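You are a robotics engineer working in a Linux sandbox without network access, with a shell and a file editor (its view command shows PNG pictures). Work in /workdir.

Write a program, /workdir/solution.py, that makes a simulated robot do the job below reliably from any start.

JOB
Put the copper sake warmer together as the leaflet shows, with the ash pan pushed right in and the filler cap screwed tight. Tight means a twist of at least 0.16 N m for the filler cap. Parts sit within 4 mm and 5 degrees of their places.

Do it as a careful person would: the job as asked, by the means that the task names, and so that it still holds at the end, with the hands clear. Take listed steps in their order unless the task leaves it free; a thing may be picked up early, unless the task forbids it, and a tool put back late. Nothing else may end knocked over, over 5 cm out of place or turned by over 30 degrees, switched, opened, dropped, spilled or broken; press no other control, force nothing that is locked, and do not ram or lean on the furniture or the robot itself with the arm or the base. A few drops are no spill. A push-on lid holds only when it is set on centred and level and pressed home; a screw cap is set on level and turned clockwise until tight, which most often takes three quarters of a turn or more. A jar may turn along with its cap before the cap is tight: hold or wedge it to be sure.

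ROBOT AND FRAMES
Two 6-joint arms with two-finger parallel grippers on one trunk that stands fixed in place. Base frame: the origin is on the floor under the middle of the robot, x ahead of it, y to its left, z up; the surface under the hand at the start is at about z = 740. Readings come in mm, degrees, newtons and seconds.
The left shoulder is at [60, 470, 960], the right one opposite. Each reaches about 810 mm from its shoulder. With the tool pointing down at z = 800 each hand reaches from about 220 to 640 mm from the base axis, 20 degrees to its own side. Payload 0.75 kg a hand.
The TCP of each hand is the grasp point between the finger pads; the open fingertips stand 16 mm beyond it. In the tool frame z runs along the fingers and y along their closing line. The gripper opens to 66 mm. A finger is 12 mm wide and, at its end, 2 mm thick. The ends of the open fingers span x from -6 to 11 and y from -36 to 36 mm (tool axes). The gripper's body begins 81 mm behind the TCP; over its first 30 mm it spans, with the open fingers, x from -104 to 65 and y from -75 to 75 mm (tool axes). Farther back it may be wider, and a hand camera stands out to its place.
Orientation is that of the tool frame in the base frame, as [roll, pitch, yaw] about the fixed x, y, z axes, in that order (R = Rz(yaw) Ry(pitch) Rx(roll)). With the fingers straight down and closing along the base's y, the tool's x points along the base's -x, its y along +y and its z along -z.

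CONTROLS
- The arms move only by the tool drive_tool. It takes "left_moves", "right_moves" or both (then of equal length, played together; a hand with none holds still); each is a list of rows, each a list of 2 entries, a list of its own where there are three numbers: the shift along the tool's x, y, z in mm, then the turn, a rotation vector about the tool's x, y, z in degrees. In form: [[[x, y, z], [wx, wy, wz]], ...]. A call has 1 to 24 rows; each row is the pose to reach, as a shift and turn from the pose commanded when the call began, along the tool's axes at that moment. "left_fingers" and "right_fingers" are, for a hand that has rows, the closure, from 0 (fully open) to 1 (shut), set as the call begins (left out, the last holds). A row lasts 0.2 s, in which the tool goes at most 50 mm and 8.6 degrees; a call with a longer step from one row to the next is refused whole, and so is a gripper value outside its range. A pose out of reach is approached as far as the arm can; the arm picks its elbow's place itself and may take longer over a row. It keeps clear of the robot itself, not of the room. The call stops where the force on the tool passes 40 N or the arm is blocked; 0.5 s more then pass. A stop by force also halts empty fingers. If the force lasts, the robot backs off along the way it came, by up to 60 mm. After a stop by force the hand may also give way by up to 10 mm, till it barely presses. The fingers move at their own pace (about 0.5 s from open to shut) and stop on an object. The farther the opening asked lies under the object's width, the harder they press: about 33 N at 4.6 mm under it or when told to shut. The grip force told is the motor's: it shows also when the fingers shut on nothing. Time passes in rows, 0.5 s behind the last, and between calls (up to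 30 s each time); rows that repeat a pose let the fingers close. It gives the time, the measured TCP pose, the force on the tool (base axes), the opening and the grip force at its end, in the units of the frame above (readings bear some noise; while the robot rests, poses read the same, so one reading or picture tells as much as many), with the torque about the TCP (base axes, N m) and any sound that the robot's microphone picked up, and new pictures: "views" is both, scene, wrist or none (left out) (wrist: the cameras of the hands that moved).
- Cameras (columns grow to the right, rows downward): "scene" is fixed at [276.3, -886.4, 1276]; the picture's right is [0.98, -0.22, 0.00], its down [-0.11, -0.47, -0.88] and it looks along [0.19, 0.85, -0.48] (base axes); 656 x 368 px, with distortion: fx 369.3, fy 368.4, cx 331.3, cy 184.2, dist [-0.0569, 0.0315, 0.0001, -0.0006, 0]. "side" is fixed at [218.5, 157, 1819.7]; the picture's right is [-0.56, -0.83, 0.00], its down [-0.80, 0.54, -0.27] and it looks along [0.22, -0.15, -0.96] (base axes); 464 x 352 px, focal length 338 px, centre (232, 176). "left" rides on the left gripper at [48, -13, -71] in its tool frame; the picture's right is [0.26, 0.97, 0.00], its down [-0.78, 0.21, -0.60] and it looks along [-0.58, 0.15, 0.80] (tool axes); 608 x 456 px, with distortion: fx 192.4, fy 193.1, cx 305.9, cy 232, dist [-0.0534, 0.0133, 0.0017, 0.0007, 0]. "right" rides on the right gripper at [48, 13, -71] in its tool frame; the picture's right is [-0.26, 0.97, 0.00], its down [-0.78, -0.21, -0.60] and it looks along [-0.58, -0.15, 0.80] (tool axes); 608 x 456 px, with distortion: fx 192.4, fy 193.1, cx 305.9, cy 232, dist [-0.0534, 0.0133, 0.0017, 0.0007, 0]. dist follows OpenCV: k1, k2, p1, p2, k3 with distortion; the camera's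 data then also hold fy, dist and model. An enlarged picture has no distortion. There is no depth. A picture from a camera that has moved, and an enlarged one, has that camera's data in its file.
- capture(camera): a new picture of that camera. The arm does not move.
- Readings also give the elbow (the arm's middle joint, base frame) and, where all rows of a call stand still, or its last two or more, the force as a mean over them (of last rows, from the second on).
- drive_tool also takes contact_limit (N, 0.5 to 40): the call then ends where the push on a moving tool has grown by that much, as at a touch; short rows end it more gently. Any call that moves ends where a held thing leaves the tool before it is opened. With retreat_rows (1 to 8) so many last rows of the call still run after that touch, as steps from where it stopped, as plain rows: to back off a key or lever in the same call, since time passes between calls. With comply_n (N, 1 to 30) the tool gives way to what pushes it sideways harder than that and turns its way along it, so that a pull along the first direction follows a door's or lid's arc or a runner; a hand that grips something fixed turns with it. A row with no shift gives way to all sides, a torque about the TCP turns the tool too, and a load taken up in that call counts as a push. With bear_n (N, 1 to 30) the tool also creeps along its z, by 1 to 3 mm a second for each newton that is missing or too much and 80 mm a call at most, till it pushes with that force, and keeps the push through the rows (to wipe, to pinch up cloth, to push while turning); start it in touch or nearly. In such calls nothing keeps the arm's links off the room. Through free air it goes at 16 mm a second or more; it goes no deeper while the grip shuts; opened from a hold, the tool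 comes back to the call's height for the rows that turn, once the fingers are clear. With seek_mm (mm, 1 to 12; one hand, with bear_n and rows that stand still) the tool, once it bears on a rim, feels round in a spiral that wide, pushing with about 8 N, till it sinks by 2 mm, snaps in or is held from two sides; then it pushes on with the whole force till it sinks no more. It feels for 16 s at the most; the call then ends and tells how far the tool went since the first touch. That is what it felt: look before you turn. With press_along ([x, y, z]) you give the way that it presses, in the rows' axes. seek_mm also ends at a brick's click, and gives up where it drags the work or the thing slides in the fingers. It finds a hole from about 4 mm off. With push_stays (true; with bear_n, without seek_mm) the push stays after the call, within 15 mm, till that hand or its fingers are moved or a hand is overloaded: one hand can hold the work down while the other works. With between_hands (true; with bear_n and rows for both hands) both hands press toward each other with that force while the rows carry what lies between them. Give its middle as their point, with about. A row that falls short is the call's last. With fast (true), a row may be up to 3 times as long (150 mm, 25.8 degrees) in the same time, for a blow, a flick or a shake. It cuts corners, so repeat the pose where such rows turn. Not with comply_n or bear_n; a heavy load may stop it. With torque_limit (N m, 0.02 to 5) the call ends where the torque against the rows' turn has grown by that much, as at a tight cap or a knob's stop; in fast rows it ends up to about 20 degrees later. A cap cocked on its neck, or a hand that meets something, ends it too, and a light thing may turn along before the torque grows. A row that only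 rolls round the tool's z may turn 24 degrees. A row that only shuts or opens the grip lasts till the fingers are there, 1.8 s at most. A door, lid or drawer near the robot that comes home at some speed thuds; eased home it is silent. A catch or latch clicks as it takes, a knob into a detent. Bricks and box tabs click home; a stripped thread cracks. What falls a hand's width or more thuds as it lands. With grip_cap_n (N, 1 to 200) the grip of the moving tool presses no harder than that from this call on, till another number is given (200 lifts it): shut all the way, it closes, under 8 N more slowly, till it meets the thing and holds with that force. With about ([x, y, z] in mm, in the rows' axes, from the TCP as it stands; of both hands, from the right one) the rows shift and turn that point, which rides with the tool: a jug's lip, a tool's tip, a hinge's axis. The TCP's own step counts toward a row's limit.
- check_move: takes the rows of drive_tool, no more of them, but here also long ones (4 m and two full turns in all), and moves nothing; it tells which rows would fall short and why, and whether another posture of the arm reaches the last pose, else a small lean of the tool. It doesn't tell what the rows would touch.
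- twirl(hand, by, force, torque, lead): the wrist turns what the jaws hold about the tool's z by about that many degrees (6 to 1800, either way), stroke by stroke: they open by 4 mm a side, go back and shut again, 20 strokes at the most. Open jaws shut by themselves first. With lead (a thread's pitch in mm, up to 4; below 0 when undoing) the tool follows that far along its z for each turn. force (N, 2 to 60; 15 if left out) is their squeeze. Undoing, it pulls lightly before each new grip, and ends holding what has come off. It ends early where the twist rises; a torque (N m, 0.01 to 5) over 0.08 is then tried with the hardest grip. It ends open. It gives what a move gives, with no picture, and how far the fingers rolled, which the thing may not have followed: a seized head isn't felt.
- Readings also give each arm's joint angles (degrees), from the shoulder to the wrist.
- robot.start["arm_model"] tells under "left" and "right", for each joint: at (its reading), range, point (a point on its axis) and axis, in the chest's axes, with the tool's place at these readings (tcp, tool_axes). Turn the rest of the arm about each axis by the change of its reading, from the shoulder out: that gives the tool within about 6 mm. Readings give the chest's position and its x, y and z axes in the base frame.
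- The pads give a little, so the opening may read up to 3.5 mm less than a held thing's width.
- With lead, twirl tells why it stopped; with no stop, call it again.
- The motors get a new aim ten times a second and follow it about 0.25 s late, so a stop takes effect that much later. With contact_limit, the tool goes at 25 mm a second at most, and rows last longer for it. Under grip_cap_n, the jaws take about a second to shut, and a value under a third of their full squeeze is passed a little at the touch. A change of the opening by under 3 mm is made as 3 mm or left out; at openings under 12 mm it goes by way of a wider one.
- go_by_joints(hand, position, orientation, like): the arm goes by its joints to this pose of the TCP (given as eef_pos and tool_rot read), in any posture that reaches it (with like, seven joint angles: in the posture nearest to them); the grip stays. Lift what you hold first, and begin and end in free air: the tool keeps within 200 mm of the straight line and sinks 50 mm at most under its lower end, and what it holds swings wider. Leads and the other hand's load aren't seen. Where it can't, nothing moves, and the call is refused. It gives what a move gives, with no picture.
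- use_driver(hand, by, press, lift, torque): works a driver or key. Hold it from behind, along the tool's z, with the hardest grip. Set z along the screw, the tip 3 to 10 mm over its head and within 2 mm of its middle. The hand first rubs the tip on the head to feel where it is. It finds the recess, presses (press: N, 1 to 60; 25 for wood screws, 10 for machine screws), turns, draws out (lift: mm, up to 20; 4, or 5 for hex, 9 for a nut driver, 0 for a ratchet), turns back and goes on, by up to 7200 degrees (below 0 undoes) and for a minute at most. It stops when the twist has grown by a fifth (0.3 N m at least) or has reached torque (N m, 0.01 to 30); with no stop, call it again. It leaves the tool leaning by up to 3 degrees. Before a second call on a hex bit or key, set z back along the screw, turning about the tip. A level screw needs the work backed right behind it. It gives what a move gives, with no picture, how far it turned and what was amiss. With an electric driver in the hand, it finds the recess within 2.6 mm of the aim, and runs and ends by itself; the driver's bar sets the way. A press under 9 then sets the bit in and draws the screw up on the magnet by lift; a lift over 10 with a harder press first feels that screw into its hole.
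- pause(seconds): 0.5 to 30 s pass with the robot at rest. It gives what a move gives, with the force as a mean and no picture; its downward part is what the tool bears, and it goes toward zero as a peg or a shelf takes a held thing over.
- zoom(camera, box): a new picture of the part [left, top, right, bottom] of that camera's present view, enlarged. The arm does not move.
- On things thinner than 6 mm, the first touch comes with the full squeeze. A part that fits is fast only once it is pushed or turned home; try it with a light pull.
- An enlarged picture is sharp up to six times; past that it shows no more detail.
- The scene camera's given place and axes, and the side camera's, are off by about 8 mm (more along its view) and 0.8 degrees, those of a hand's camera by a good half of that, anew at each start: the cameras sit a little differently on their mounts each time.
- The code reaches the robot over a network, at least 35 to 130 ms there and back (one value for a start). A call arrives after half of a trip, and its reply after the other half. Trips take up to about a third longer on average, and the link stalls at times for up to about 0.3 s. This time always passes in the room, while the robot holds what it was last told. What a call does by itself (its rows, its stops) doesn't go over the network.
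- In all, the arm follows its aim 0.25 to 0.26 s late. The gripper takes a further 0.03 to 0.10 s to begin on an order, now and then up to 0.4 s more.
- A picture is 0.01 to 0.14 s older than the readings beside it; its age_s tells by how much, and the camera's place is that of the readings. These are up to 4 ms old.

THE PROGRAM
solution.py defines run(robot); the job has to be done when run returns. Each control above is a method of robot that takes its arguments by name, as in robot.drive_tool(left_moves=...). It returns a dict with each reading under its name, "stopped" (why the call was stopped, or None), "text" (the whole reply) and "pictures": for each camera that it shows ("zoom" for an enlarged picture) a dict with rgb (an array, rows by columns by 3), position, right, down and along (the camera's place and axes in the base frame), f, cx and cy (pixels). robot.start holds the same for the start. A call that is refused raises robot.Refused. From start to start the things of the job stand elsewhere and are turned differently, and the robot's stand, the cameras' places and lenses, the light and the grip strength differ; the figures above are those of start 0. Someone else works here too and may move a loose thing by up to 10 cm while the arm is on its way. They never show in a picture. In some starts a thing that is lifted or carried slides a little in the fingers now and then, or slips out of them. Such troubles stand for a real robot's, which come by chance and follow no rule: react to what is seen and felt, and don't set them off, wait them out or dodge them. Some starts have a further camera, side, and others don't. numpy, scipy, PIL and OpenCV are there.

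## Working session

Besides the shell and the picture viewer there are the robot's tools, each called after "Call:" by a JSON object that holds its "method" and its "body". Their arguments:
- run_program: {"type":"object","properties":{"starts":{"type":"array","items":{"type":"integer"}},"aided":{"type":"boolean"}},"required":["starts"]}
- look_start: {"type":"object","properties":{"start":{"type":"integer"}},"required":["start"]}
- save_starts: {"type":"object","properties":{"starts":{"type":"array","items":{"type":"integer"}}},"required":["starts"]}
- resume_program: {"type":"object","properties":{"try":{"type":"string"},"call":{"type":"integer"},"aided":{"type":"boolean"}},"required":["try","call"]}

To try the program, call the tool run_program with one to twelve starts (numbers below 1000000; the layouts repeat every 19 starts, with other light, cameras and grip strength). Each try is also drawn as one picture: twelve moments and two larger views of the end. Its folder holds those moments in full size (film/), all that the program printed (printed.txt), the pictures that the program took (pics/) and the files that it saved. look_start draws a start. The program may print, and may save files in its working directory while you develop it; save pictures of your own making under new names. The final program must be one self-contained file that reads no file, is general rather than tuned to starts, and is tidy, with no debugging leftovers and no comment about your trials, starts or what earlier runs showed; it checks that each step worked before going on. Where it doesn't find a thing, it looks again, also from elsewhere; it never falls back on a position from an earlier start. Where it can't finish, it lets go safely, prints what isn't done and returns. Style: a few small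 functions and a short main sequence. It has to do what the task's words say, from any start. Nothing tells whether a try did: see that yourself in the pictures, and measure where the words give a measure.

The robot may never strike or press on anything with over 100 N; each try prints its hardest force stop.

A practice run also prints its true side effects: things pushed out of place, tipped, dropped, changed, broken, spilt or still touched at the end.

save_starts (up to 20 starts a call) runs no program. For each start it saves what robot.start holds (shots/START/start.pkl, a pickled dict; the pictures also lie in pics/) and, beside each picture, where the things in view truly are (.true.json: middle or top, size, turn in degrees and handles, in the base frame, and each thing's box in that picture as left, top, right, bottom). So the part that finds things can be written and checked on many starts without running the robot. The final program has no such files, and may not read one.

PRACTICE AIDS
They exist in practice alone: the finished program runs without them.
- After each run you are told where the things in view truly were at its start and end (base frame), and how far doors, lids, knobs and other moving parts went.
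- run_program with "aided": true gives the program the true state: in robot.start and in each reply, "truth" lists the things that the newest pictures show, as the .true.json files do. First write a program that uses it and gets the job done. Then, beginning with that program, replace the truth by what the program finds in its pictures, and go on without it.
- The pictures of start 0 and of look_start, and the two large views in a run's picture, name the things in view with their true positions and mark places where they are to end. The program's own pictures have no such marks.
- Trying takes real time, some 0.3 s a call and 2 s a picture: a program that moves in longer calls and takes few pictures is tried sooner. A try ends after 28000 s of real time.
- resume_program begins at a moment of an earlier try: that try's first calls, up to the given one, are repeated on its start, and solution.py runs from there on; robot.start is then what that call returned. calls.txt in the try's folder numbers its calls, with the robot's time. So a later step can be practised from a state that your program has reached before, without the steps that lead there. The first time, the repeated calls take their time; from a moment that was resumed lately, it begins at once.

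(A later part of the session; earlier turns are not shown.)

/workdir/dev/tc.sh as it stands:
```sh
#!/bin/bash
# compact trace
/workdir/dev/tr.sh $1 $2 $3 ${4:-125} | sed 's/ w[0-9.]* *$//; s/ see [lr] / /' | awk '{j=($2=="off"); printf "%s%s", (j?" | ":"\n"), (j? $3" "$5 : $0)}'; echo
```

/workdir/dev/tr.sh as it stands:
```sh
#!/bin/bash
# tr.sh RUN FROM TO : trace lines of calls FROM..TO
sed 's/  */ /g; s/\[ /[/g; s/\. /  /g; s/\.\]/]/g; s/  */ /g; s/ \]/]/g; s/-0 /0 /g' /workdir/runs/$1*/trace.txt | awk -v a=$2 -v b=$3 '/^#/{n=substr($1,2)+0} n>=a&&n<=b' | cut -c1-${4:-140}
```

```bash
cd /workdir && dev/tc.sh 049 360 440 130 | grep -v "fingers\|hidden" | head -30; dev/tc.sh 047_start19 858 893 120 | grep -v "fingers\|hidden"; dev/tc.sh 047_start16 134 148 130
```

```text
#360 mv r [87 287 -0] miss [0.7 -1.9 -7.8 -1.2 0.5 0.3] F [-10 -10 -4]
#361 mv r [-1 2 -36] miss [0.6 0.7 0.7 0 0.2 -0.4] F [0 1 2]
#362 body 0.62 n95 [0 0.5 0.4 0 0 -0.1]
#362 bath cover 0.76 n304 [0 -0.1 0.3 -0.4 0 0.1]
#362 line_up bath cover body
#363 body 0.70 n90 [-0.1 0.1 0.4 0 0.1 -0]
#363 bath cover 0.78 n255 [0 0 0 0 0.2 -0] | 40.8 29.9
#364 mv r [-14 39 -15] miss [0.8 -0.3 -1.5 0.1 -0.3 -0] F [-11 -13 -4]
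#365 body 0.85 n23 [0.1 -0.7 0 0 0 0.1]
#365 bath cover 0.76 n306 [0 0.1 0 0 -0.2 -0] | 2.4 11.0
#366 mv r [-2 1 -6] miss [-1.5 0 0.1 -0.4 0.1 0] F [0 0 3]
#367 bath cover 0.77 n307 [0 0 0 0 -0.1 -0] | 1.7 4.9
#368 mv r [1 1 -2] miss [-1.8 1.5 -2.2 0.2 0.3 0.1] F [2 3 2]
#369 bath cover 0.70 n307 [0 0 0 -0.1 -0.1 0] | 2.1 0.6
#370 mv r [2 -1 2] miss [-1.3 1.4 -2.2 0.1 0.2 0.3] F [0 0 -7]
#371 body 0.63 n40 [0.3 -0.4 -0.2 0 0 0]
#371 bath cover 0.70 n306 [0 -0.1 -0.1 -0.2 -0.2 0] | 1.6 0.8
#372 mv r [1 -1 -2] miss [-1.3 0.6 1.7 0 0 0.1] F [11 15 2] w13.4 f2 
#373 mv r [0 4 -2] miss [-0.2 1.1 0.9 -0.1 -0.4 -0.1] F [-8 -17 1] w13.4 f4 
#374 mv r [1 -3 -1] miss [-1.1 0.7 -1.8 -0.5 -0.4 -0.1] F [16 15 -1] w13.4 f4 
#375 body 0.71 n25 [0.2 0.3 -0.3 0 0 -0.1]
#375 bath cover 0.61 n303 [-0.2 -0.9 0.1 -1.5 0.3 -0.1] | 1.8 -4.2
#376 mv r [1 -1 -4] miss [-1 1.1 3.9 0.3 0.4 -0.2] F [3 4 10] w13.4 f1 
#376 leave bath cover body
#377 mv r [0 0 0] miss [-0.1 0 0 0.1 -0.1 -0] F [-1 -1 3]
#378 grip 34 -> 33.6
#379 mv r [-5 -8 44] miss [1.4 -0.2 1.4 -0.1 -0.3 0.2] F [1 2 -7]
#380 body 0.82 n69 [-0.1 -0.8 0.5 0 0 0.1]
#380 bath cover 0.74 n240 [0.1 -0.2 -0.4 0.1 -0.3 -0.1] | 0.3 0.2

#858 mv r [0 0 60] miss [-1.2 -0.3 -3.4 0 0.3 -0.2] F [1 1 -9]
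#859 filler cap 0.86 n125 [0.3 4.3 0.7 1.5 0.2 -0]
#859 carry filler cap
#860 mv r [0 0 134] miss [-1 -0.7 0.7 -0.1 0.1 0] F [1 1 -6]
#861 mv r [74 28 -1] miss [1 0 -1.2 0 0.1 0.2] F [-10 -9 -3]
#862 mv r [-1 0 -26] miss [-1 -0.3 -1 -0.2 0.1 -0.2] F [0 0 4]
#862 line_up filler cap body
#863 body 0.84 n21 [-0.4 0.3 -0.1 0 0 -0.1]
#863 filler cap 0.83 n98 [-0.1 0 0.2 0.1 0.1 0] | 2.0 24.4
#864 mv r [1 1 -15] miss [0.2 0.2 0.3 -0.1 0.2 -0.1] F [1 0 4]
#865 body 0.94 n16 [-0.1 0.1 0 0 0 -0.1]
#865 filler cap 0.83 n124 [-0.1 0 0.1 0.1 0 0] | 0.6 10.2
#866 mv r [0 1 -6] miss [0.1 -0.1 -1.5 0.1 0 -0] F [2 2 4]
#867 body 0.85 n20 [0.1 0.1 -0.4 0 0 -0]
#867 filler cap 0.83 n125 [0 0 0.1 0 0 0] | 0.2 2.9
#868 mv r [0 0 -7] miss [-0.9 -0.3 -1.6 0 -0.1 0.1] F [-5 -4 2] w29.8 f3 
#869 body 0.68 n22 [1.5 -1.3 -2 0 0 -0]
#869 filler cap 0.73 n125 [0 0.1 0.3 0.1 -2.1 -0] | 0.9 -3.1
#870 mv r [0 1 8] miss [0.6 0 0.3 0.1 -0.1 0] F [-9 -8 -1]
#870 line_up filler cap body
#871 filler cap 0.78 n124 [0.6 0.1 0.1 0.2 -1.8 -0] | 1.6 5.5
#872 mv r [-1 1 -3] miss [-0.3 0.6 0 0 -0.1 0.2] F [-9 -9 -2]
#873 filler cap 0.83 n124 [0.2 0 -0.1 0 -0.4 -0] | 0.2 2.3
#874 mv r [1 0 -6] miss [1.1 1 -0.8 0.2 -0.1 0.1] F [-8 -8 0] w29.8 f3 
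#875 filler cap 0.87 n123 [-0.1 -0.1 -0.3 -0.1 0.3 -0] | 1.1 -5.0
#876 mv r [-1 -1 -4] miss [1.2 0.9 3.4 0.1 -0.2 -0] F [7 6 14] w29.8 f2 
#877 spin 121 j6 69.1 M -0.11 z 900.6 w29.4 stopped in row 8 (right hand): the torque grew by 
#878 spin 4 j6 71.4 M 0.11 z 900.5
#879 spin 4 j6 75.4 M 0.15 z 900.3
#880 spin 4 j6 78.9 M 0.23 z 900.4
#881 spin 4 j6 82.9 M 0.26 z 900.4
#882 spin 4 j6 86.8 M 0.21 z 900.3
#883 spin 4 j6 90.5 M 0.26 z 900.3
#884 spin 4 j6 94.6 M 0.28 z 900.3
#885 spin 4 j6 98.1 M 0.31 z 900.3
#886 spin 4 j6 102.2 M 0.36 z 900.5
#887 grip 50 -> 50.2
#888 spin -104 j6 0.7 M -0.09 z 902.0
#888 leave filler cap body
#889 mv r [0 0 0] miss [0 0.1 0 0 0 0.4] F [1 2 1]
#890 grip 50 -> 50.6
#891 mv r [1 2 45] miss [0.5 0 -2.4 0 0.1 0.3] F [2 2 -6]
#892 body 0.91 n74 [0 0.4 -0.2 0.1 0 0.1]
#892 filler cap 0.78 n132 [-0.1 0.7 4 0.5 0.3 -0] | 0.7 4.0
#892 LEFT filler cap [-0.1 0.7 4 0.5 0.3 -0]
#892 SETBACK the filler cap does not sit in its place
#892 recover
#893 mv r [0 0 0] miss [0.1 0.5 0.5 -0.1 0 0.1] F [7 5 -3]

#134 mv r [-40 -244 16] miss [1.5 1.7 0.2 0.8 -0.2 -0.1] F [4 1 -2]
#134 take left ash pan tilt0 hd90
#135 grip 34 -> 34.3
#136 mv l [56 -146 -74] miss [-0.2 0.4 -1.8 0.8 0.4 -0] F [-7 3 -1]
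#137 mv l [0 0 -143] miss [-1.2 1.9 0.6 0.2 0.3 -0.3] F [1 -1 5]
#138 ash pan 0.76 n306 [-0.2 0.4 0.3 0.1 -0.1 -0]
#139 mv l [1 -2 -40] miss [1.5 -0.8 0 0.2 0 0.2] F [1 -1 4]
#140 ash pan 0.89 n147 [0 -0.3 0.4 0 0 0]
#141 mv l [-3 1 0] miss [0.6 0.3 -0.1 -0.3 -0.2 -0.1] F [8 -4 -5]
#142 ash pan 0.88 n153 [0.1 0 0.2 0 0 0.1]
#143 mv l [-2 0 -31] miss [0.1 1.1 3 -0.2 -0.1 0.4] F [-4 1 2] w34.3 STOP at 40 N (the readings are from after the stop); the comm
#143 SETBACK the left arm does not get through
#143 recover
#144 mv l [0 0 0] miss [0 -0.1 0.1 0 0 0] F [-2 1 1]
#145 grip 50.3 -> 50.4
#146 mv l [0 1 45] miss [0 0 -1 -0.1 0.1 -0.3] F [-1 -1 -7]
#146 draw_near
#146 draw_near
#146 set_aside ash pan
#146 take left ash pan tilt0 hd90
#147 grip 34 -> 34.3
#148 mv l [0 0 168] miss [-0.6 0.6 0 0 0 0.1] F [1 -1 -6]
```

```bash
cd /workdir && wc -l src/* && cat src/f_cell* src/g_hands*
```

```text
  107 src/a_geometry.py
  173 src/b_shapes.py
  168 src/c_vision.py
   94 src/d_belief.py
  212 src/e_arm.py
  169 src/f_cell.py
  167 src/g_hands.py
   74 src/h_body.py
  242 src/i_job.py
 1406 total
# ---------------------------------------------------------------- looking

Hold = namedtuple("Hold", "point heading width opening least_tilt", defaults=[0])
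SAFE = 980
STATIONS = ((430, 40, 1050, -10, 35), (370, 40, 1000, -35, 0), (520, 140, 1020, 15, 20),
            (400, 240, 1020, -45, 25), (550, 330, 1000, -10, 20), (370, 330, 1000, 10, 5))


class Scene:
    def __init__(self, robot):
        self.robot, self.belief, self.whim = robot, Belief(), 0
        self.arms = self.left, self.right = left, right = [Arm(robot, self.belief, name) for name in ("left", "right")]
        walls = [Hold((-113, 6, 113), 90, 26, 46), Hold((121, -15, 110), 90, 8.6, 30)]
        walls += [Hold((x, -66, 110), way, 8, 30) for x, way in ((2, 180), (40, 180), (20, 0), (60, 0))]
        frame = [Hold((0, y, 60), 90, 54, 66) for y in (0, -30)]
        legs = [Hold(apply(pose((-22, 50.1 * side, 21), -way * side * UP), (2, 0, 0)), -way * side, 5.5, 24, 55)
                for side in (-1, 1) for way in (-10, 15, 45, 75)]
        dial = [Hold((0, 0, 80), way, 36, 50) for way in range(0, 360, 10)]
        self.body = Part("body", right, body_shape(), TOP, walls, 360)
        self.cover = Part("bath cover", right, cover_shape(), 10, [Hold((-15, -28.8, 21), 180, 13.4, 34)], 360)
        self.pan = Part("ash pan", left, pan_shape(), 26, [Hold((0, -38, 13), 90, 16, 34)], 360, tilts=(20, 25, 30))
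        self.grill = Part("grill", left, grill_shape(), 64, frame + legs, 180)
        self.pot = Part("fire pot", left, pot_shape(), 76, [Hold((0, 0, 70), 0, 56, 66)])
        self.beakers = [Part("beaker", right, beaker_shape(), 116, [Hold((0, 0, 103), 0, 48, 62)]) for _ in range(2)]
        self.lids = [Part("beaker lid", right, lid_shape(), 12, [Hold((0, 0, 23), 0, 14, 34)]) for _ in range(2)]
        self.briquette = Part("briquette", left, briquette_shape(), 46, [Hold((0, 0, 42), 0, 44, 60)])
        self.thermometer = Part("thermometer", left, thermometer_shape(), 83, dial, foot=3.5, tilts=STEEP_TILTS)
        self.cap = Part("filler cap", right, cap_shape(), 18, [Hold((-2.2, 0, 11), 0, 32, 50)], tilts=[0])
        self.cover.seated, self.thermometer.turns = cover_shape(seated=True), [pose()]
        self.parts = [member for member in self.belief.members if isinstance(member, Part)]

    def known(self):
        return [part for part in self.parts if part.found]

    def screens(self, arm, but):
        camera, things = arm.camera.world, self.known() + [self.left.fingers, self.right.fingers]
        return [(thing.shape, inv(thing.world) @ camera) for thing in things if thing is not but]

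    def compare(self, view, thing, least=25):
        """Fits a thing in a view. Gives the share of its edges that match, and what there is to learn."""
        camera = view.arm.camera
        G = inv(adjoint(thing.world)) @ (thing.influence() - camera.influence())
        prior = inv(camera.world) @ thing.world
        found = best_fit(view, thing.shape, prior, G @ self.belief.P @ G.T, self.screens(view.arm, thing), least)
        if found is None:
            return None, None
        depth = 0.004 * np.r_[inv(prior)[:3, 3], 0, 0, 0]
        return found[1], (G, gap(prior, found[0]), found[2], np.outer(depth, depth) + 0.05 ** 2 * np.eye(6))

    def match(self, view, thing, enough=0.4, least=25):
        """Corrects the belief by a thing in a view, if it is there."""
        share, lesson = self.compare(view, thing, least)
        if share is None or share < enough:
            return False
        self.belief.learn(*lesson)
        view.T = view.arm.camera.world
        return True

    def replay(self, views):
        """Goes through earlier views, each with its arm as it was read then."""
        for view in views:
            view.arm.recall(*view.reading)
            view.T = view.arm.camera.world
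            yield view
        for arm in self.arms:
            arm.recall(*arm.latest)

    def support(self, part, T, views, doubt):
        """How well the nearest views bear out that the part stands at about T."""
        part.stand(T, doubt)
        middle = T[:3, 3] + UP * part.level
        views = sorted((view for view in views if view.shows(middle)), key=lambda view: norm(view.T[:3, 3] - middle))
        shares = [self.compare(view, part)[0] for view in self.replay(views[:4])]
        shares = [share for share in shares if share is not None]
        return (sum(shares) + 0.1) / (len(shares) + 0.3)

    def vacant(self, T):
        return all(outside(other.corners, T[:2, 3]) > 12 for other in self.known() if other.carrier is None)

    def discover(self, part, views):
        """Searches the views for a part on the table."""
        part.found, blur = False, 2 if part is self.body else 1
        places = [spot for spot in spots(views, part, (200, -640), (320, 640), blur) if self.vacant(spot[1])]
        support, T = best((merit / 2 + self.support(part, T, views, 6 * blur), T) for merit, T in places[:6])
        if support > 0.55:
            part.found = True
            part.stand(T, 6 * blur)
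            for view in self.replay(views):
                self.match(view, part)
        return part.found

    def tour(self, arm, stations):
        """Pictures from several stations, each matched with the things that are known."""
        views, side = [], np.sign(arm.shoulder[1])
        for x, y, z, yaw, tilt in stations:
            arm.travel(tool_pose((x, y * side, z), yaw * side, tilt), SAFE)
            views.append(arm.view())
            for thing in [arm.fingers] + self.known():
                self.match(views[-1], thing, 0.55)
        return views

    def survey(self):
        """Finds the body, learns the arms' errors from it, and finds the other parts."""
        views = []
        for arm in self.arms:
            self.clear_for(arm)
            for station in STATIONS:
                views += self.tour(arm, [station])
                if not self.body.found:
                    self.discover(self.body, views[-1:])
        for view in self.replay(views):
            self.match(view, self.body, 0.55)
        for part in self.parts:
            if not (part.found or self.discover(part, views)):
                self.search(part)

    def search(self, part):
        """Looks for a part round its last place, then all over the table."""
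        part.found, views, last = False, [], part.world[:3, 3]
        for arm in sorted((arm for arm in self.arms if not arm.load), key=lambda arm: norm(arm.shoulder - last)):
            self.clear_for(arm)
            x, y = np.clip(last[0], 400, 650), np.clip(last[1] * np.sign(arm.shoulder[1]), -50, 500)
            near = [(x - 50, y + dy, 1000, yaw, tilt) for dy, yaw, tilt in ((10, -10, 10), (70, -30, 0), (-30, 15, 5))]
            for stations in (near, [(x - 20, y + 40, z, yaw + 10, tilt + 5) for x, y, z, yaw, tilt in STATIONS]):
                views += self.tour(arm, stations)
                if self.discover(part, views):
                    return
        raise Setback(f"the {part.name} is not to be found")

    def clear_for(self, worker):
        """Takes every arm but the worker out of the way."""
        for arm in self.arms:
            rest = tool_pose((300, arm.shoulder[1], 1050), 0, 0)
            if arm is not worker and norm(twist(arm.world, rest)[:3]) > 80:
                arm.travel(rest, SAFE)

    def recognise(self, view, thing, doubt, enough, needed):
        """Matches a thing that may have moved a little or, if much of it shows and fits clearly better, a lot."""
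        before, trials = self.belief.P, []
        for widen, least, handicap in ((doubt, 14, 0), (4, 65, 0.06), (12, 65, 0.1)):
            self.belief.P = before.copy()
            thing.loosen(widen)
            share, lesson = self.compare(view, thing, least)
            if share is not None:
                trials.append((share - handicap, (self.belief.P, lesson)))
                if share > 0.6:
                    break
        share, choice = best(trials)
        self.belief.P = choice[0] if share >= enough else before
        if share >= enough:
            self.belief.learn(*choice[1])
        elif needed or len(trials) > 1:
            raise Missing(thing)

    def look(self, arm, part, points, doubt=1.0, enough=0.4, host=None):
        """Corrects the belief by a close picture of a part, and of a host with all that it sits in, if they show."""
        view, hosts = arm.view(points), []
        while host is not None:
            host, hosts = host.carrier, [host] + hosts
        self.match(view, arm.fingers)
        for thing in sorted(hosts + [part], key=lambda thing: isinstance(thing.carrier, Part)):
            if thing is part or thing.carrier is None:
                self.recognise(view, thing, doubt, enough, thing is part)
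            else:
                thing.loosen(0.1)
                self.match(view, thing, enough, 14)
        return view


# ---------------------------------------------------------------- handling

PINCH = np.array([2.2, 0, 11])
STAND = (186, 855)  # x and z of the front edge of the robot's stand, with a margin


def grasp_pose(hold, tilt):
    return tool_pose(hold.point, hold.heading, tilt) @ pose(-PINCH)


def comfort(scene, arm, T, opening, part, hover):
    """How well the hand can stand at T, and hover off it; minus infinity out of reach or against something."""
    back = T @ pose(-35 * UP)
    slack = min(arm.slack(T), arm.slack(back), arm.slack(pose(hover) @ T)) - 8
    bend, askew = arm.posture(T)
    if slack < 0 or bend < 0.17 or askew > 150:
        return -np.inf
    points = np.vstack([apply(place, hand_points(opening)) for place in (T, back)])
    robot = [np.maximum(*(points[:, ::2] - STAND).T), norm((points - arm.shoulder)[:, :2], axis=1) - 140]
    others = [other.clearance(points) for other in scene.known() if other is not part]
    room = np.min([points[:, 2] - TABLE] + robot + others, 0)
    strain = np.exp(-room.clip(0) / 5).sum() + 3 * np.exp(-slack / 20) + askew / 60 + abs(tilt_of(T) - 15) / 30
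    return -strain - 3 * np.exp(-bend / 0.15) if room.min() > 0 else -np.inf


def grasps(part, tilts):
    return [(hold, grasp_pose(hold, tilt)) for hold in part.holds for tilt in tilts if tilt >= hold.least_tilt]


def choose_grasp(scene, arm, part, goals, hover, tilts):
    """The grasp that suits both where the part stands and one of the goals."""
    def options():
        for hold, G in grasps(part, tilts):
            here, grasp = best((comfort(scene, arm, part.world @ turn @ G, hold.opening, part, 45 * UP), turn @ G)
                               for turn in part.turns)
            there = max(comfort(scene, arm, goal @ G, hold.opening, part, hover) for goal in goals)
            yield here + there + RANDOM.normal(0, scene.whim), (hold, grasp)
    return best(options())


def astray(thing, T, way=UP):
    """How far the corners of a thing lie from their places at T, mainly across the way."""
    miss = apply(T, thing.shape.corners[:16]) - apply(thing.world, thing.shape.corners[:16])
    return norm(miss - 0.7 * np.outer(miss @ way, way), axis=1).max()


def bring(thing, T, within=np.inf, way=UP, tries=4, speed=60):
    """Moves what an arm carries to T, and corrects till the readings agree."""
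    for _ in range(tries):
        thing.carrier.move(T @ inv(thing.T), speed)
        if astray(thing, T, way) < within:
            return


def take(scene, arm, part, hold, grasp):
    """Closes the fingers on a part, looking at it on the way there."""
    arm.grip(hold.opening)
    above = (TOP if part is scene.body else part.height) - hold.point[2]
    before = grasp @ pose(-UP * min(36, (above + 13) / -grasp[2, 2]))
    arm.travel(raised(part.world @ before, 40), SAFE)
    scene.look(arm, part, np.vstack([part.corners, around(arm.world[:3, 3], 30)]), 2, 0.5)
    for _ in range(3):
        bring(arm.fingers, part.world @ before)
        scene.look(arm, part, around(apply(part.world @ grasp, PINCH), 45), 0.3, 0.45)
        if astray(arm.fingers, part.world @ before, arm.world[:3, 2]) < 3:
            break
    bring(arm.fingers, part.world @ grasp, 1.5, tries=3, speed=40)
    arm.grip(0)
    if not -4.2 < arm.opening - hold.width < 4:
        raise Setback(f"the fingers missed the {part.name}")


def let_go(arm, opening):
    arm.move(arm.world)
    arm.grip(opening)
    arm.move(arm.within_reach(raised(arm.world @ pose(-35 * UP), 10)), 60)


def seize(scene, arm, part, goals, hover, tilts):
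    ease, (part.hold, grasp) = choose_grasp(scene, arm, part, goals, hover, tilts)
    if ease == -np.inf:
        raise Setback(f"the {part.name} is out of reach")
    scene.clear_for(arm)
    take(scene, arm, part, part.hold, grasp)
    if part.carrier is None:
        part.origin = part.world
    part.put(part.world, (1.5, 1.5, 1.5, 2, 2, 0.01), arm)


def pick_up(scene, arm, part, goals, hover, tilts):
    seize(scene, arm, part, goals, hover, tilts)
    arm.move(arm.within_reach(raised(arm.world, 60)), 60)
    scene.look(arm, part, part.corners)


def choose_goal(scene, part, goals, hover):
    return best((comfort(scene, part.carrier, goal @ inv(part.T), part.hold.opening, part, hover), goal) for goal in goals)


def carry(scene, part, goals, hover):
    """Brings a held part to hover off the goal that suits its arm best, and gives that goal."""
    scene.clear_for(part.carrier)
    _, goal = choose_goal(scene, part, goals, hover)
    tallest = max(other.corners[:, 2].max() for other in scene.known() if other is not part)
    part.carrier.travel(pose(hover) @ goal @ inv(part.T), tallest + part.hold.point[2] + 30)
    return goal


def handy(scene, part, T):
    """Whether the arm that is to fit the part can well take it at T."""
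    return any(comfort(scene, part.arm, T @ turn @ G, hold.opening, part, 45 * UP) > -8
               for hold, G in grasps(part, part.tilts) for turn in part.turns)


def free_spots(scene, part, lane):
    """Places outside the lane within easy reach of the arm that is to fit the part, each with its turns."""
    others = [lane] + [other.corners for other in scene.known() if other is not part]
    free = [(x, y, TABLE) for x in range(280, 600, 20) for y in range(-560, 561, 20)
            if 340 < norm((x, y) - part.arm.shoulder[:2]) < 520
            and min(outside(points, (x, y)) for points in others) > part.radius + 30]
    for spot in sorted(free, key=lambda spot: norm(spot - part.world[:3, 3]))[:60:4]:
        goals = [pose(spot, UP * yaw) for yaw in range(0, 360, 15)]
        goals = [goal for goal in goals if not part.period or handy(scene, part, goal)]
        if goals:
            yield goals


def put_down(scene, part, goals):
    arm, goal = part.carrier, carry(scene, part, goals, 25 * UP)
    scene.look(arm, part, part.corners)
    bring(part, goal, speed=40)
    part.stand(part.world, 2)
    let_go(arm, part.hold.opening)
    scene.look(arm, part, around(goal[:3, 3], part.radius + 20))


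def set_aside(scene, part, lane):
    """Moves a part to a free spot outside the lane, if a hand can take it."""
    for goals in free_spots(scene, part, lane):
        ease, arm = best((choose_grasp(scene, arm, part, goals, 25 * UP, STEEP_TILTS)[0], arm) for arm in scene.arms)
        if ease > -np.inf:
            pick_up(scene, arm, part, goals, 25 * UP, STEEP_TILTS)
            return put_down(scene, part, goals)


def pan_lane(T):
    """The body at T with the room that the ash pan needs before it."""
    return apply(T, [(-125, 70, 0), (180, 70, 0), (180, -70, 0), (-35, -230, 0), (-125, -230, 0)])


def fetch(scene, part, host, place, hover):
    """Brings a part to hover off its place in the host, by way of a nearer spot if no grasp suits both ends."""
    goals = [host.world @ place @ turn for turn in part.turns]
    if part.carrier is not part.arm or choose_goal(scene, part, goals, hover)[0] == -np.inf:
        free_hands(scene)
        if choose_grasp(scene, part.arm, part, goals, hover, part.tilts)[0] == -np.inf and not part.foot:
            set_aside(scene, part, pan_lane(scene.body.world))
        pick_up(scene, part.arm, part, goals, hover, part.tilts)
    return inv(host.world) @ carry(scene, part, [host.world @ place @ turn for turn in part.turns], hover)


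def free_hands(scene):
    """Stands whatever the hands hold back where it was taken from."""
    for part in [arm.load for arm in scene.arms if arm.load]:
        put_down(scene, part, [part.origin])
```

```bash
cd /workdir && cat src/h_body* src/i_job*
```

```text
# ---------------------------------------------------------------- drawing the body within reach

def workplace(T):
    """The nearest pose of the body at which both arms reach all its openings."""
    return pose((np.clip(T[0, 3], 462, 475), np.clip(T[1, 3], 3, 28), TABLE), UP * np.clip(heading(T[:, 0]), -118, -108))


def remoteness(T):
    ends = [(-125, 0, 0), (125, 0, 0)]
    return norm(apply(T, ends) - apply(workplace(T), ends), axis=1).mean()


def slid(T, point, shift):
    """Where the body comes to when one of its points is pulled straight by shift."""
    for _ in range(5):
        lever = T[:3, :3] @ point * [1, 1, 0]
        turn = np.degrees(np.cross(lever, shift / 5) / (135 ** 2 + lever @ lever))
        T = pose(T[:3, 3] + lever + shift / 5, turn) @ pose(-T[:3, 3] - lever) @ T
    return T


def swept(body, hold, shift):
    """The table that a pull and the ash pan after it need."""
    way = [apply(slid(body.world, hold.point, shift * share), body.shape.corners) for share in (0, 0.5, 1)]
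    return np.vstack(way + [pan_lane(workplace(body.world))])


def in_the_way(scene, lane):
    """The loose parts in a lane. The wide, low ones need more room for the hand that is to take them."""
    return [part for part in scene.parts[1:] if part.carrier is None and not part.foot
            and outside(lane, part.corners) < (45 if part in (scene.pan, scene.cover) else 12)]


def pulls(scene):
    """Ways to take the body by a wall and pull it, each with its merit."""
    body = scene.body
    for arm, hold, share, aside in itertools.product(scene.arms, body.holds, (1.1, 1, 0.7, 0.4), (-30, 0, 30)):
        shift = share * (apply(workplace(body.world), hold.point) - apply(body.world, hold.point)) + [0, aside, 0]
        end = slid(body.world, hold.point, shift)
        ease, grasp = best((sum(comfort(scene, arm, T @ G, hold.opening, body, 35 * UP) for T in (body.world, end)), G)
                           for G in (grasp_pose(hold, tilt) for tilt in TILTS))
        clutter = sum(part.height for part in in_the_way(scene, swept(body, hold, shift)))
        yield 3 * (ease + RANDOM.normal(0, scene.whim)) - remoteness(end) - 0.2 * clutter, (arm, hold, grasp, shift)


def pull(scene, arm, hold, grasp, shift):
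    """Pulls the body by a wall, with a lift that keeps it from tipping."""
    body = scene.body
    scene.clear_for(arm)
    take(scene, arm, body, hold, grasp)
    start = body.world
    for share in (0.5, 1):
        end = slid(start, hold.point, shift * share)
        arm.move(end @ grasp, 50, force=6.5 * unit(shift) + 7 * UP)
    body.stand(pose(arm.world[:3, 3] - (end @ grasp)[:3, 3]) @ end, 10)
    let_go(arm, hold.opening)
    arm.travel(tool_pose(apply(body.world, (0, -70, 280)), -30 * np.sign(arm.shoulder[1]), 15), SAFE)
    scene.look(arm, body, body.corners, enough=0.55)


def draw_near(scene, within):
    """Clears the table before the body and pulls the body there, as its openings lie beyond the arms' reach."""
    for _ in range(5):
        merit, choice = best(pulls(scene)) if remoteness(scene.body.world) > within else (-np.inf, None)
        if merit == -np.inf:
            return
        free_hands(scene)
        arm, hold, grasp, shift = choice
        lane = swept(scene.body, hold, shift)
        for part in in_the_way(scene, lane):
            set_aside(scene, part, lane)
        pull(scene, arm, hold, grasp, shift)


# ---------------------------------------------------------------- the leaflet's steps

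TIGHT = 0.16
PRESS = Hold((-42, 42, TOP + 7), 168, 0, 0)  # shut fingers on the body's top, in line with the ash pan


def nose(part, way):
    """The part's foremost corners along the way; of a round part, their middle."""
    ahead = part.shape.corners @ way
    corners = part.shape.corners[ahead > ahead.max() - 1.5]
    return corners if part.period else corners.mean(0, keepdims=True)


def shortfall(part, host, goal, way):
    """How far the nose of a part lies beside its goal in the host, and how far short of it."""
    miss = apply(goal, nose(part, way)) - apply(inv(host.world) @ part.world, nose(part, way))
    return norm(miss - np.outer(miss @ way, way), axis=1).max(), (miss @ way).max()


def watch(scene, part, host, goal, eyes, doubt):
    for eye in eyes:
        scene.look(eye, part, apply(host.world @ goal, part.shape.corners), doubt, host=host)


def line_up(scene, part, host, mouth, way, eyes, within):
    """Steps a held part up to the pose mouth of its host, looking before each step."""
    for step in range(10):
        watch(scene, part, host, mouth, eyes, 0.15)
        beside, short = shortfall(part, host, mouth, way)
        if beside < within + 0.06 * step and short < 5:
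            return
        bring(part, host.world @ pose(-max(2.5, short * 0.4) * way) @ mouth, speed=30)


def push(part, goal, force, speed=20):
    part.carrier.move(goal @ inv(part.T), speed, force)


def enter(scene, part, host, mouth, way, eyes, within, force=2.5, corner=0 * UP):
    """Gets the nose of a held part into its opening, and tries again a little aside if it meets the rim.

    A wide part first dips the given corner in, and slides against the walls there.
    """
    def press(goal, lean):
        push(part, host.world @ goal, host.world[:3, :3] @ (force * way + lean * corner), 8)

    for attempt in range(8):
        aside = np.cross(way, RANDOM.normal(0, 0.25 * min(attempt, 3), 3)) - 4.5 * corner
        start = pose(aside) @ mouth @ pose(turn=2.5 * np.cross(corner, way))
        line_up(scene, part, host, start, way, eyes, within)
        if corner.any():
            press(pose(2 * way) @ start, 0)
            press(pose(2 * way + 5 * corner) @ start, 3.5)
        press(pose(4 * way) @ mouth, 2.5)
        watch(scene, part, host, mouth, eyes[:1], 0.7)
        if shortfall(part, host, mouth, way)[1] < -3.2:
            return
        bring(part, host.world @ pose(-5 * way) @ start, speed=30)
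        part.loosen(0.7)
    raise Setback(f"the {part.name} does not go in")


def leave(scene, part, host, place, way=-UP):
    """Lets go of a part and sees that it sits at its place."""
    part.put(host.world @ place, (*(1 + 3 * abs(way)), 1, 1, 0.01), host)
    part.shape = part.seated
    let_go(part.arm, part.hold.opening)
    scene.look(part.arm, part, np.vstack([around(point, 25) for point in part.corners]), 0.3, host=host)
    if max(shortfall(part, host, place, way)) > 3 or norm(gap(place, part.T)[3:]) > 4:
        raise Setback(f"the {part.name} does not sit in its place")


def seat(scene, part, host, place, depth, corner=0 * UP):
    """Lowers a part by depth into its place in the host. A wide part first uncovers the corner it is to dip into."""
    place = fetch(scene, part, host, place, host.world[:3, :3] @ ((depth + 25) * UP - 45 * corner))
    scene.look(part.arm, part, np.vstack([part.corners, host.corners]), host=host)
    enter(scene, part, host, raised(place, depth), -UP, [part.arm], 0.9 + norm(corner) / 2, corner=corner)
    push(part, host.world @ raised(place, -2), -UP, 30)
    leave(scene, part, host, place)


def shove(scene, pan, body, place, way):
    """Pushes the tight pan in till it goes no farther, harder while it lags, as the right hand holds the body down."""
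    arm, helper, held, force = pan.carrier, scene.right, inv(pan.T), 6
    left = [np.inf, np.inf, shortfall(pan, body, place, way)[1]]
    while len(left) < 25 and left[-1] > (6 if left[-3] - left[-1] < 1.2 else 1.6):
        aim, ahead = max(left[-1] - (14 if 19 < left[-1] < 88 else 6), -1), body.world[:3, :3] @ way
        if not helper.pressing:
            helper.move(helper.world, force=-22 * UP - 4 * ahead)
        arm.move(body.world @ pose(-aim * way) @ place @ held, 12, force * ahead)
        scene.look(helper, body, apply(body.world, around((-60, 0, TOP), 70)), 0.5)
        scene.look(arm, pan, pan.corners, 0.5)
        left.append(shortfall(pan, body, place, way)[1])
        force = np.clip(force + 0.5 * (left[-1] - aim), 0, 20)
    if left[-1] > 6:
        raise Setback("the ash pan sticks")


def slide_in(scene):
    """Sets the ash pan into its slot under the eye of the other hand, and pushes it home."""
    pan, body, arm, helper = scene.pan, scene.body, scene.left, scene.right
    place, way = pose((FIRE_HOLE, -47.4, 12.6)), np.array([0.0, 1, 0])
    if pan.carrier is body:
        seize(scene, arm, pan, [body.world @ place], 0 * UP, pan.tilts)
    else:
        fetch(scene, pan, body, place, body.world[:3, :3] @ (-120 * way + 60 * UP))
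    try:
        if shortfall(pan, body, place, way)[1] > 100:
            helper.grip(66)
            helper.travel(tool_pose(apply(body.world, (35, -130, 120)), heading(body.world[:, 0]) + 160, 30), SAFE)
            scene.look(helper, body, apply(body.world, around((FIRE_HOLE, -70, 40), 70)))
            bring(pan, body.world @ pose(-112 * way) @ place)
            enter(scene, pan, body, pose(-100 * way - 0.4 * UP) @ place, way, [helper, arm], 1.3, force=1.5)
        take(scene, helper, body, PRESS, grasp_pose(PRESS, 38))
        shove(scene, pan, body, place, way)
    except Setback as setback:
        if shortfall(pan, body, place, way)[1] > 91:
            bring(pan, body.world @ pose(-115 * way) @ place, speed=30)
            raise
        pan.put(pan.world, (1, 5, 1, 1, 1, 1), body)
        raise Setback(setback) from None
    try:
        leave(scene, pan, body, place, way)
    finally:
        let_go(helper, 30)


def stand_thermometer(scene):
    """Finds the red arc on the dial, which is to face the beakers, and stands the thermometer in the cover."""
    part, arm = scene.thermometer, scene.left
    if not arm.load:
        scene.clear_for(arm)
        arm.travel(tool_pose(part.world[:3, 3] + (-40, 0, 190), 0, 25), SAFE)
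    view = scene.look(arm, part, part.corners, 2)
    ring = Shape(0.3).ring(11.3, 84).edges[:, :3]
    tone = sample(view.tone, view.pixels(apply(inv(arm.camera.world) @ part.world, ring))[None])[0]
    red = tone[:, 0] - tone[:, 1]
    part.T = part.T @ pose(turn=UP * (heading(ring[red > (red.max() + np.median(red)) / 2].mean(0)) - 78))
    seat(scene, part, scene.cover, pose((*PROBE_HOLE, -60)), 70)


def tighten(arm):
    """Turns on in small steps, till the twist is well over what counts as tight or the fingers slip."""
    twists = [0]
    while max(twists) < 2 * TIGHT and len(twists) <= 12:
        twists.append(arm.spin(4)[arm.name + "_wrist_torque"][2])
    return max(twists) > 1.5 * TIGHT


def turn_tight(scene, cap, arm):
    for _ in range(9):
        if arm.spin(115 - arm.wrist, torque_limit=0.12)["stopped"] and tighten(arm):
            return
        arm.grip(cap.hold.opening)
        arm.spin(-145 - arm.wrist, 23)
        scene.look(arm, cap, around(cap.world[:3, 3], 35), 0.5, host=scene.body)
        bring(arm.fingers, tool_pose(apply(cap.world, 22 * UP), heading(arm.world[:, 1]) - 90, 0), 1.2, tries=3)
        arm.grip(0)
    raise Setback("the filler cap does not come tight")


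def screw_on(scene):
    """Sets the cap on the neck and turns it stroke by stroke till it is tight."""
    cap, body, arm, place = scene.cap, scene.body, scene.right, pose((NECK, 0, 127.5))
    if cap.carrier is body:
        seize(scene, arm, cap, [cap.world], 0 * UP, cap.tilts)
    else:
        place = fetch(scene, cap, body, place, 36 * UP)
        enter(scene, cap, body, raised(place, 10.7), -UP, [arm], 0.7)
        push(cap, body.world @ raised(place, 2), -2 * UP)
    cap.put(cap.world, (0.5, 0.5, 1, 0.5, 0.5, 0.01), body)
    try:
        turn_tight(scene, cap, arm)
    finally:
        arm.grip(cap.hold.opening)
        arm.spin(-arm.wrist, 23)
    leave(scene, cap, body, place)


def recover(scene, setback):
    """Draws back the empty hands, finds again what has gone missing, and keeps the body within reach."""
    if isinstance(setback, Missing):
        setback.part.stand(setback.part.world, 20)
        setback.part.found = False
    for arm in scene.arms:
        if abs(arm.roll) > 160:
            arm.unwind()
        if not arm.load and arm.world[2, 3] < SAFE - 20:
            let_go(arm, min(66, max(arm.opening + 16, 50)))
    for part in scene.parts:
        if not part.found:
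            scene.search(part)
    if scene.cover.carrier is not scene.body:
        draw_near(scene, 30)


def steps(scene):
    body, cover = scene.body, scene.cover
    yield "finding the parts", scene.survey
    yield "the body", partial(draw_near, scene, 12)
    yield "the ash pan", partial(slide_in, scene)
    yield "the fire pot", partial(seat, scene, scene.pot, body, pose((FIRE_HOLE, 0, 66)), 60)
    yield "the briquette", partial(seat, scene, scene.briquette, scene.pot, pose(46 * UP), 30)
    yield "the grill", partial(seat, scene, scene.grill, body, pose((FIRE_HOLE, 0, 110)), 16)
    yield "the bath cover", partial(seat, scene, cover, body, pose((BATH, 0, 119)), 7, unit(np.array([-1, -1, 0])))
    for beaker, well in zip(scene.beakers, WELLS):
        yield "a beaker", partial(seat, scene, beaker, cover, pose((*well, -75.5)), 85.5)
    for lid, beaker in zip(scene.lids, scene.beakers):
        yield "a beaker lid", partial(seat, scene, lid, beaker, pose(109 * UP), 7)
    yield "the thermometer", partial(stand_thermometer, scene)
    yield "the filler cap", partial(screw_on, scene)


def persist(scene, step, tries=5):
    """Tries a step, with ever more varied grasps, till it has worked. Gives the last setback if it never does."""
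    setback = None
    for attempt in range(tries):
        scene.whim = 0.4 * attempt
        try:
            if setback:
                recover(scene, setback)
            step()
            return None
        except (Setback, scene.robot.Refused) as trouble:
            setback = trouble
    return setback


def withdraw(scene):
    free_hands(scene)
    scene.clear_for(None)


def run(robot):
    scene = Scene(robot)
    job = list(steps(scene))
    for done, (_, step) in enumerate(job):
        setback = persist(scene, step)
        if setback:
            print(f"Stopped, as {setback}. Not done:", ", ".join(name for name, _ in job[done:]))
            break
    persist(scene, partial(withdraw, scene), 2)
```

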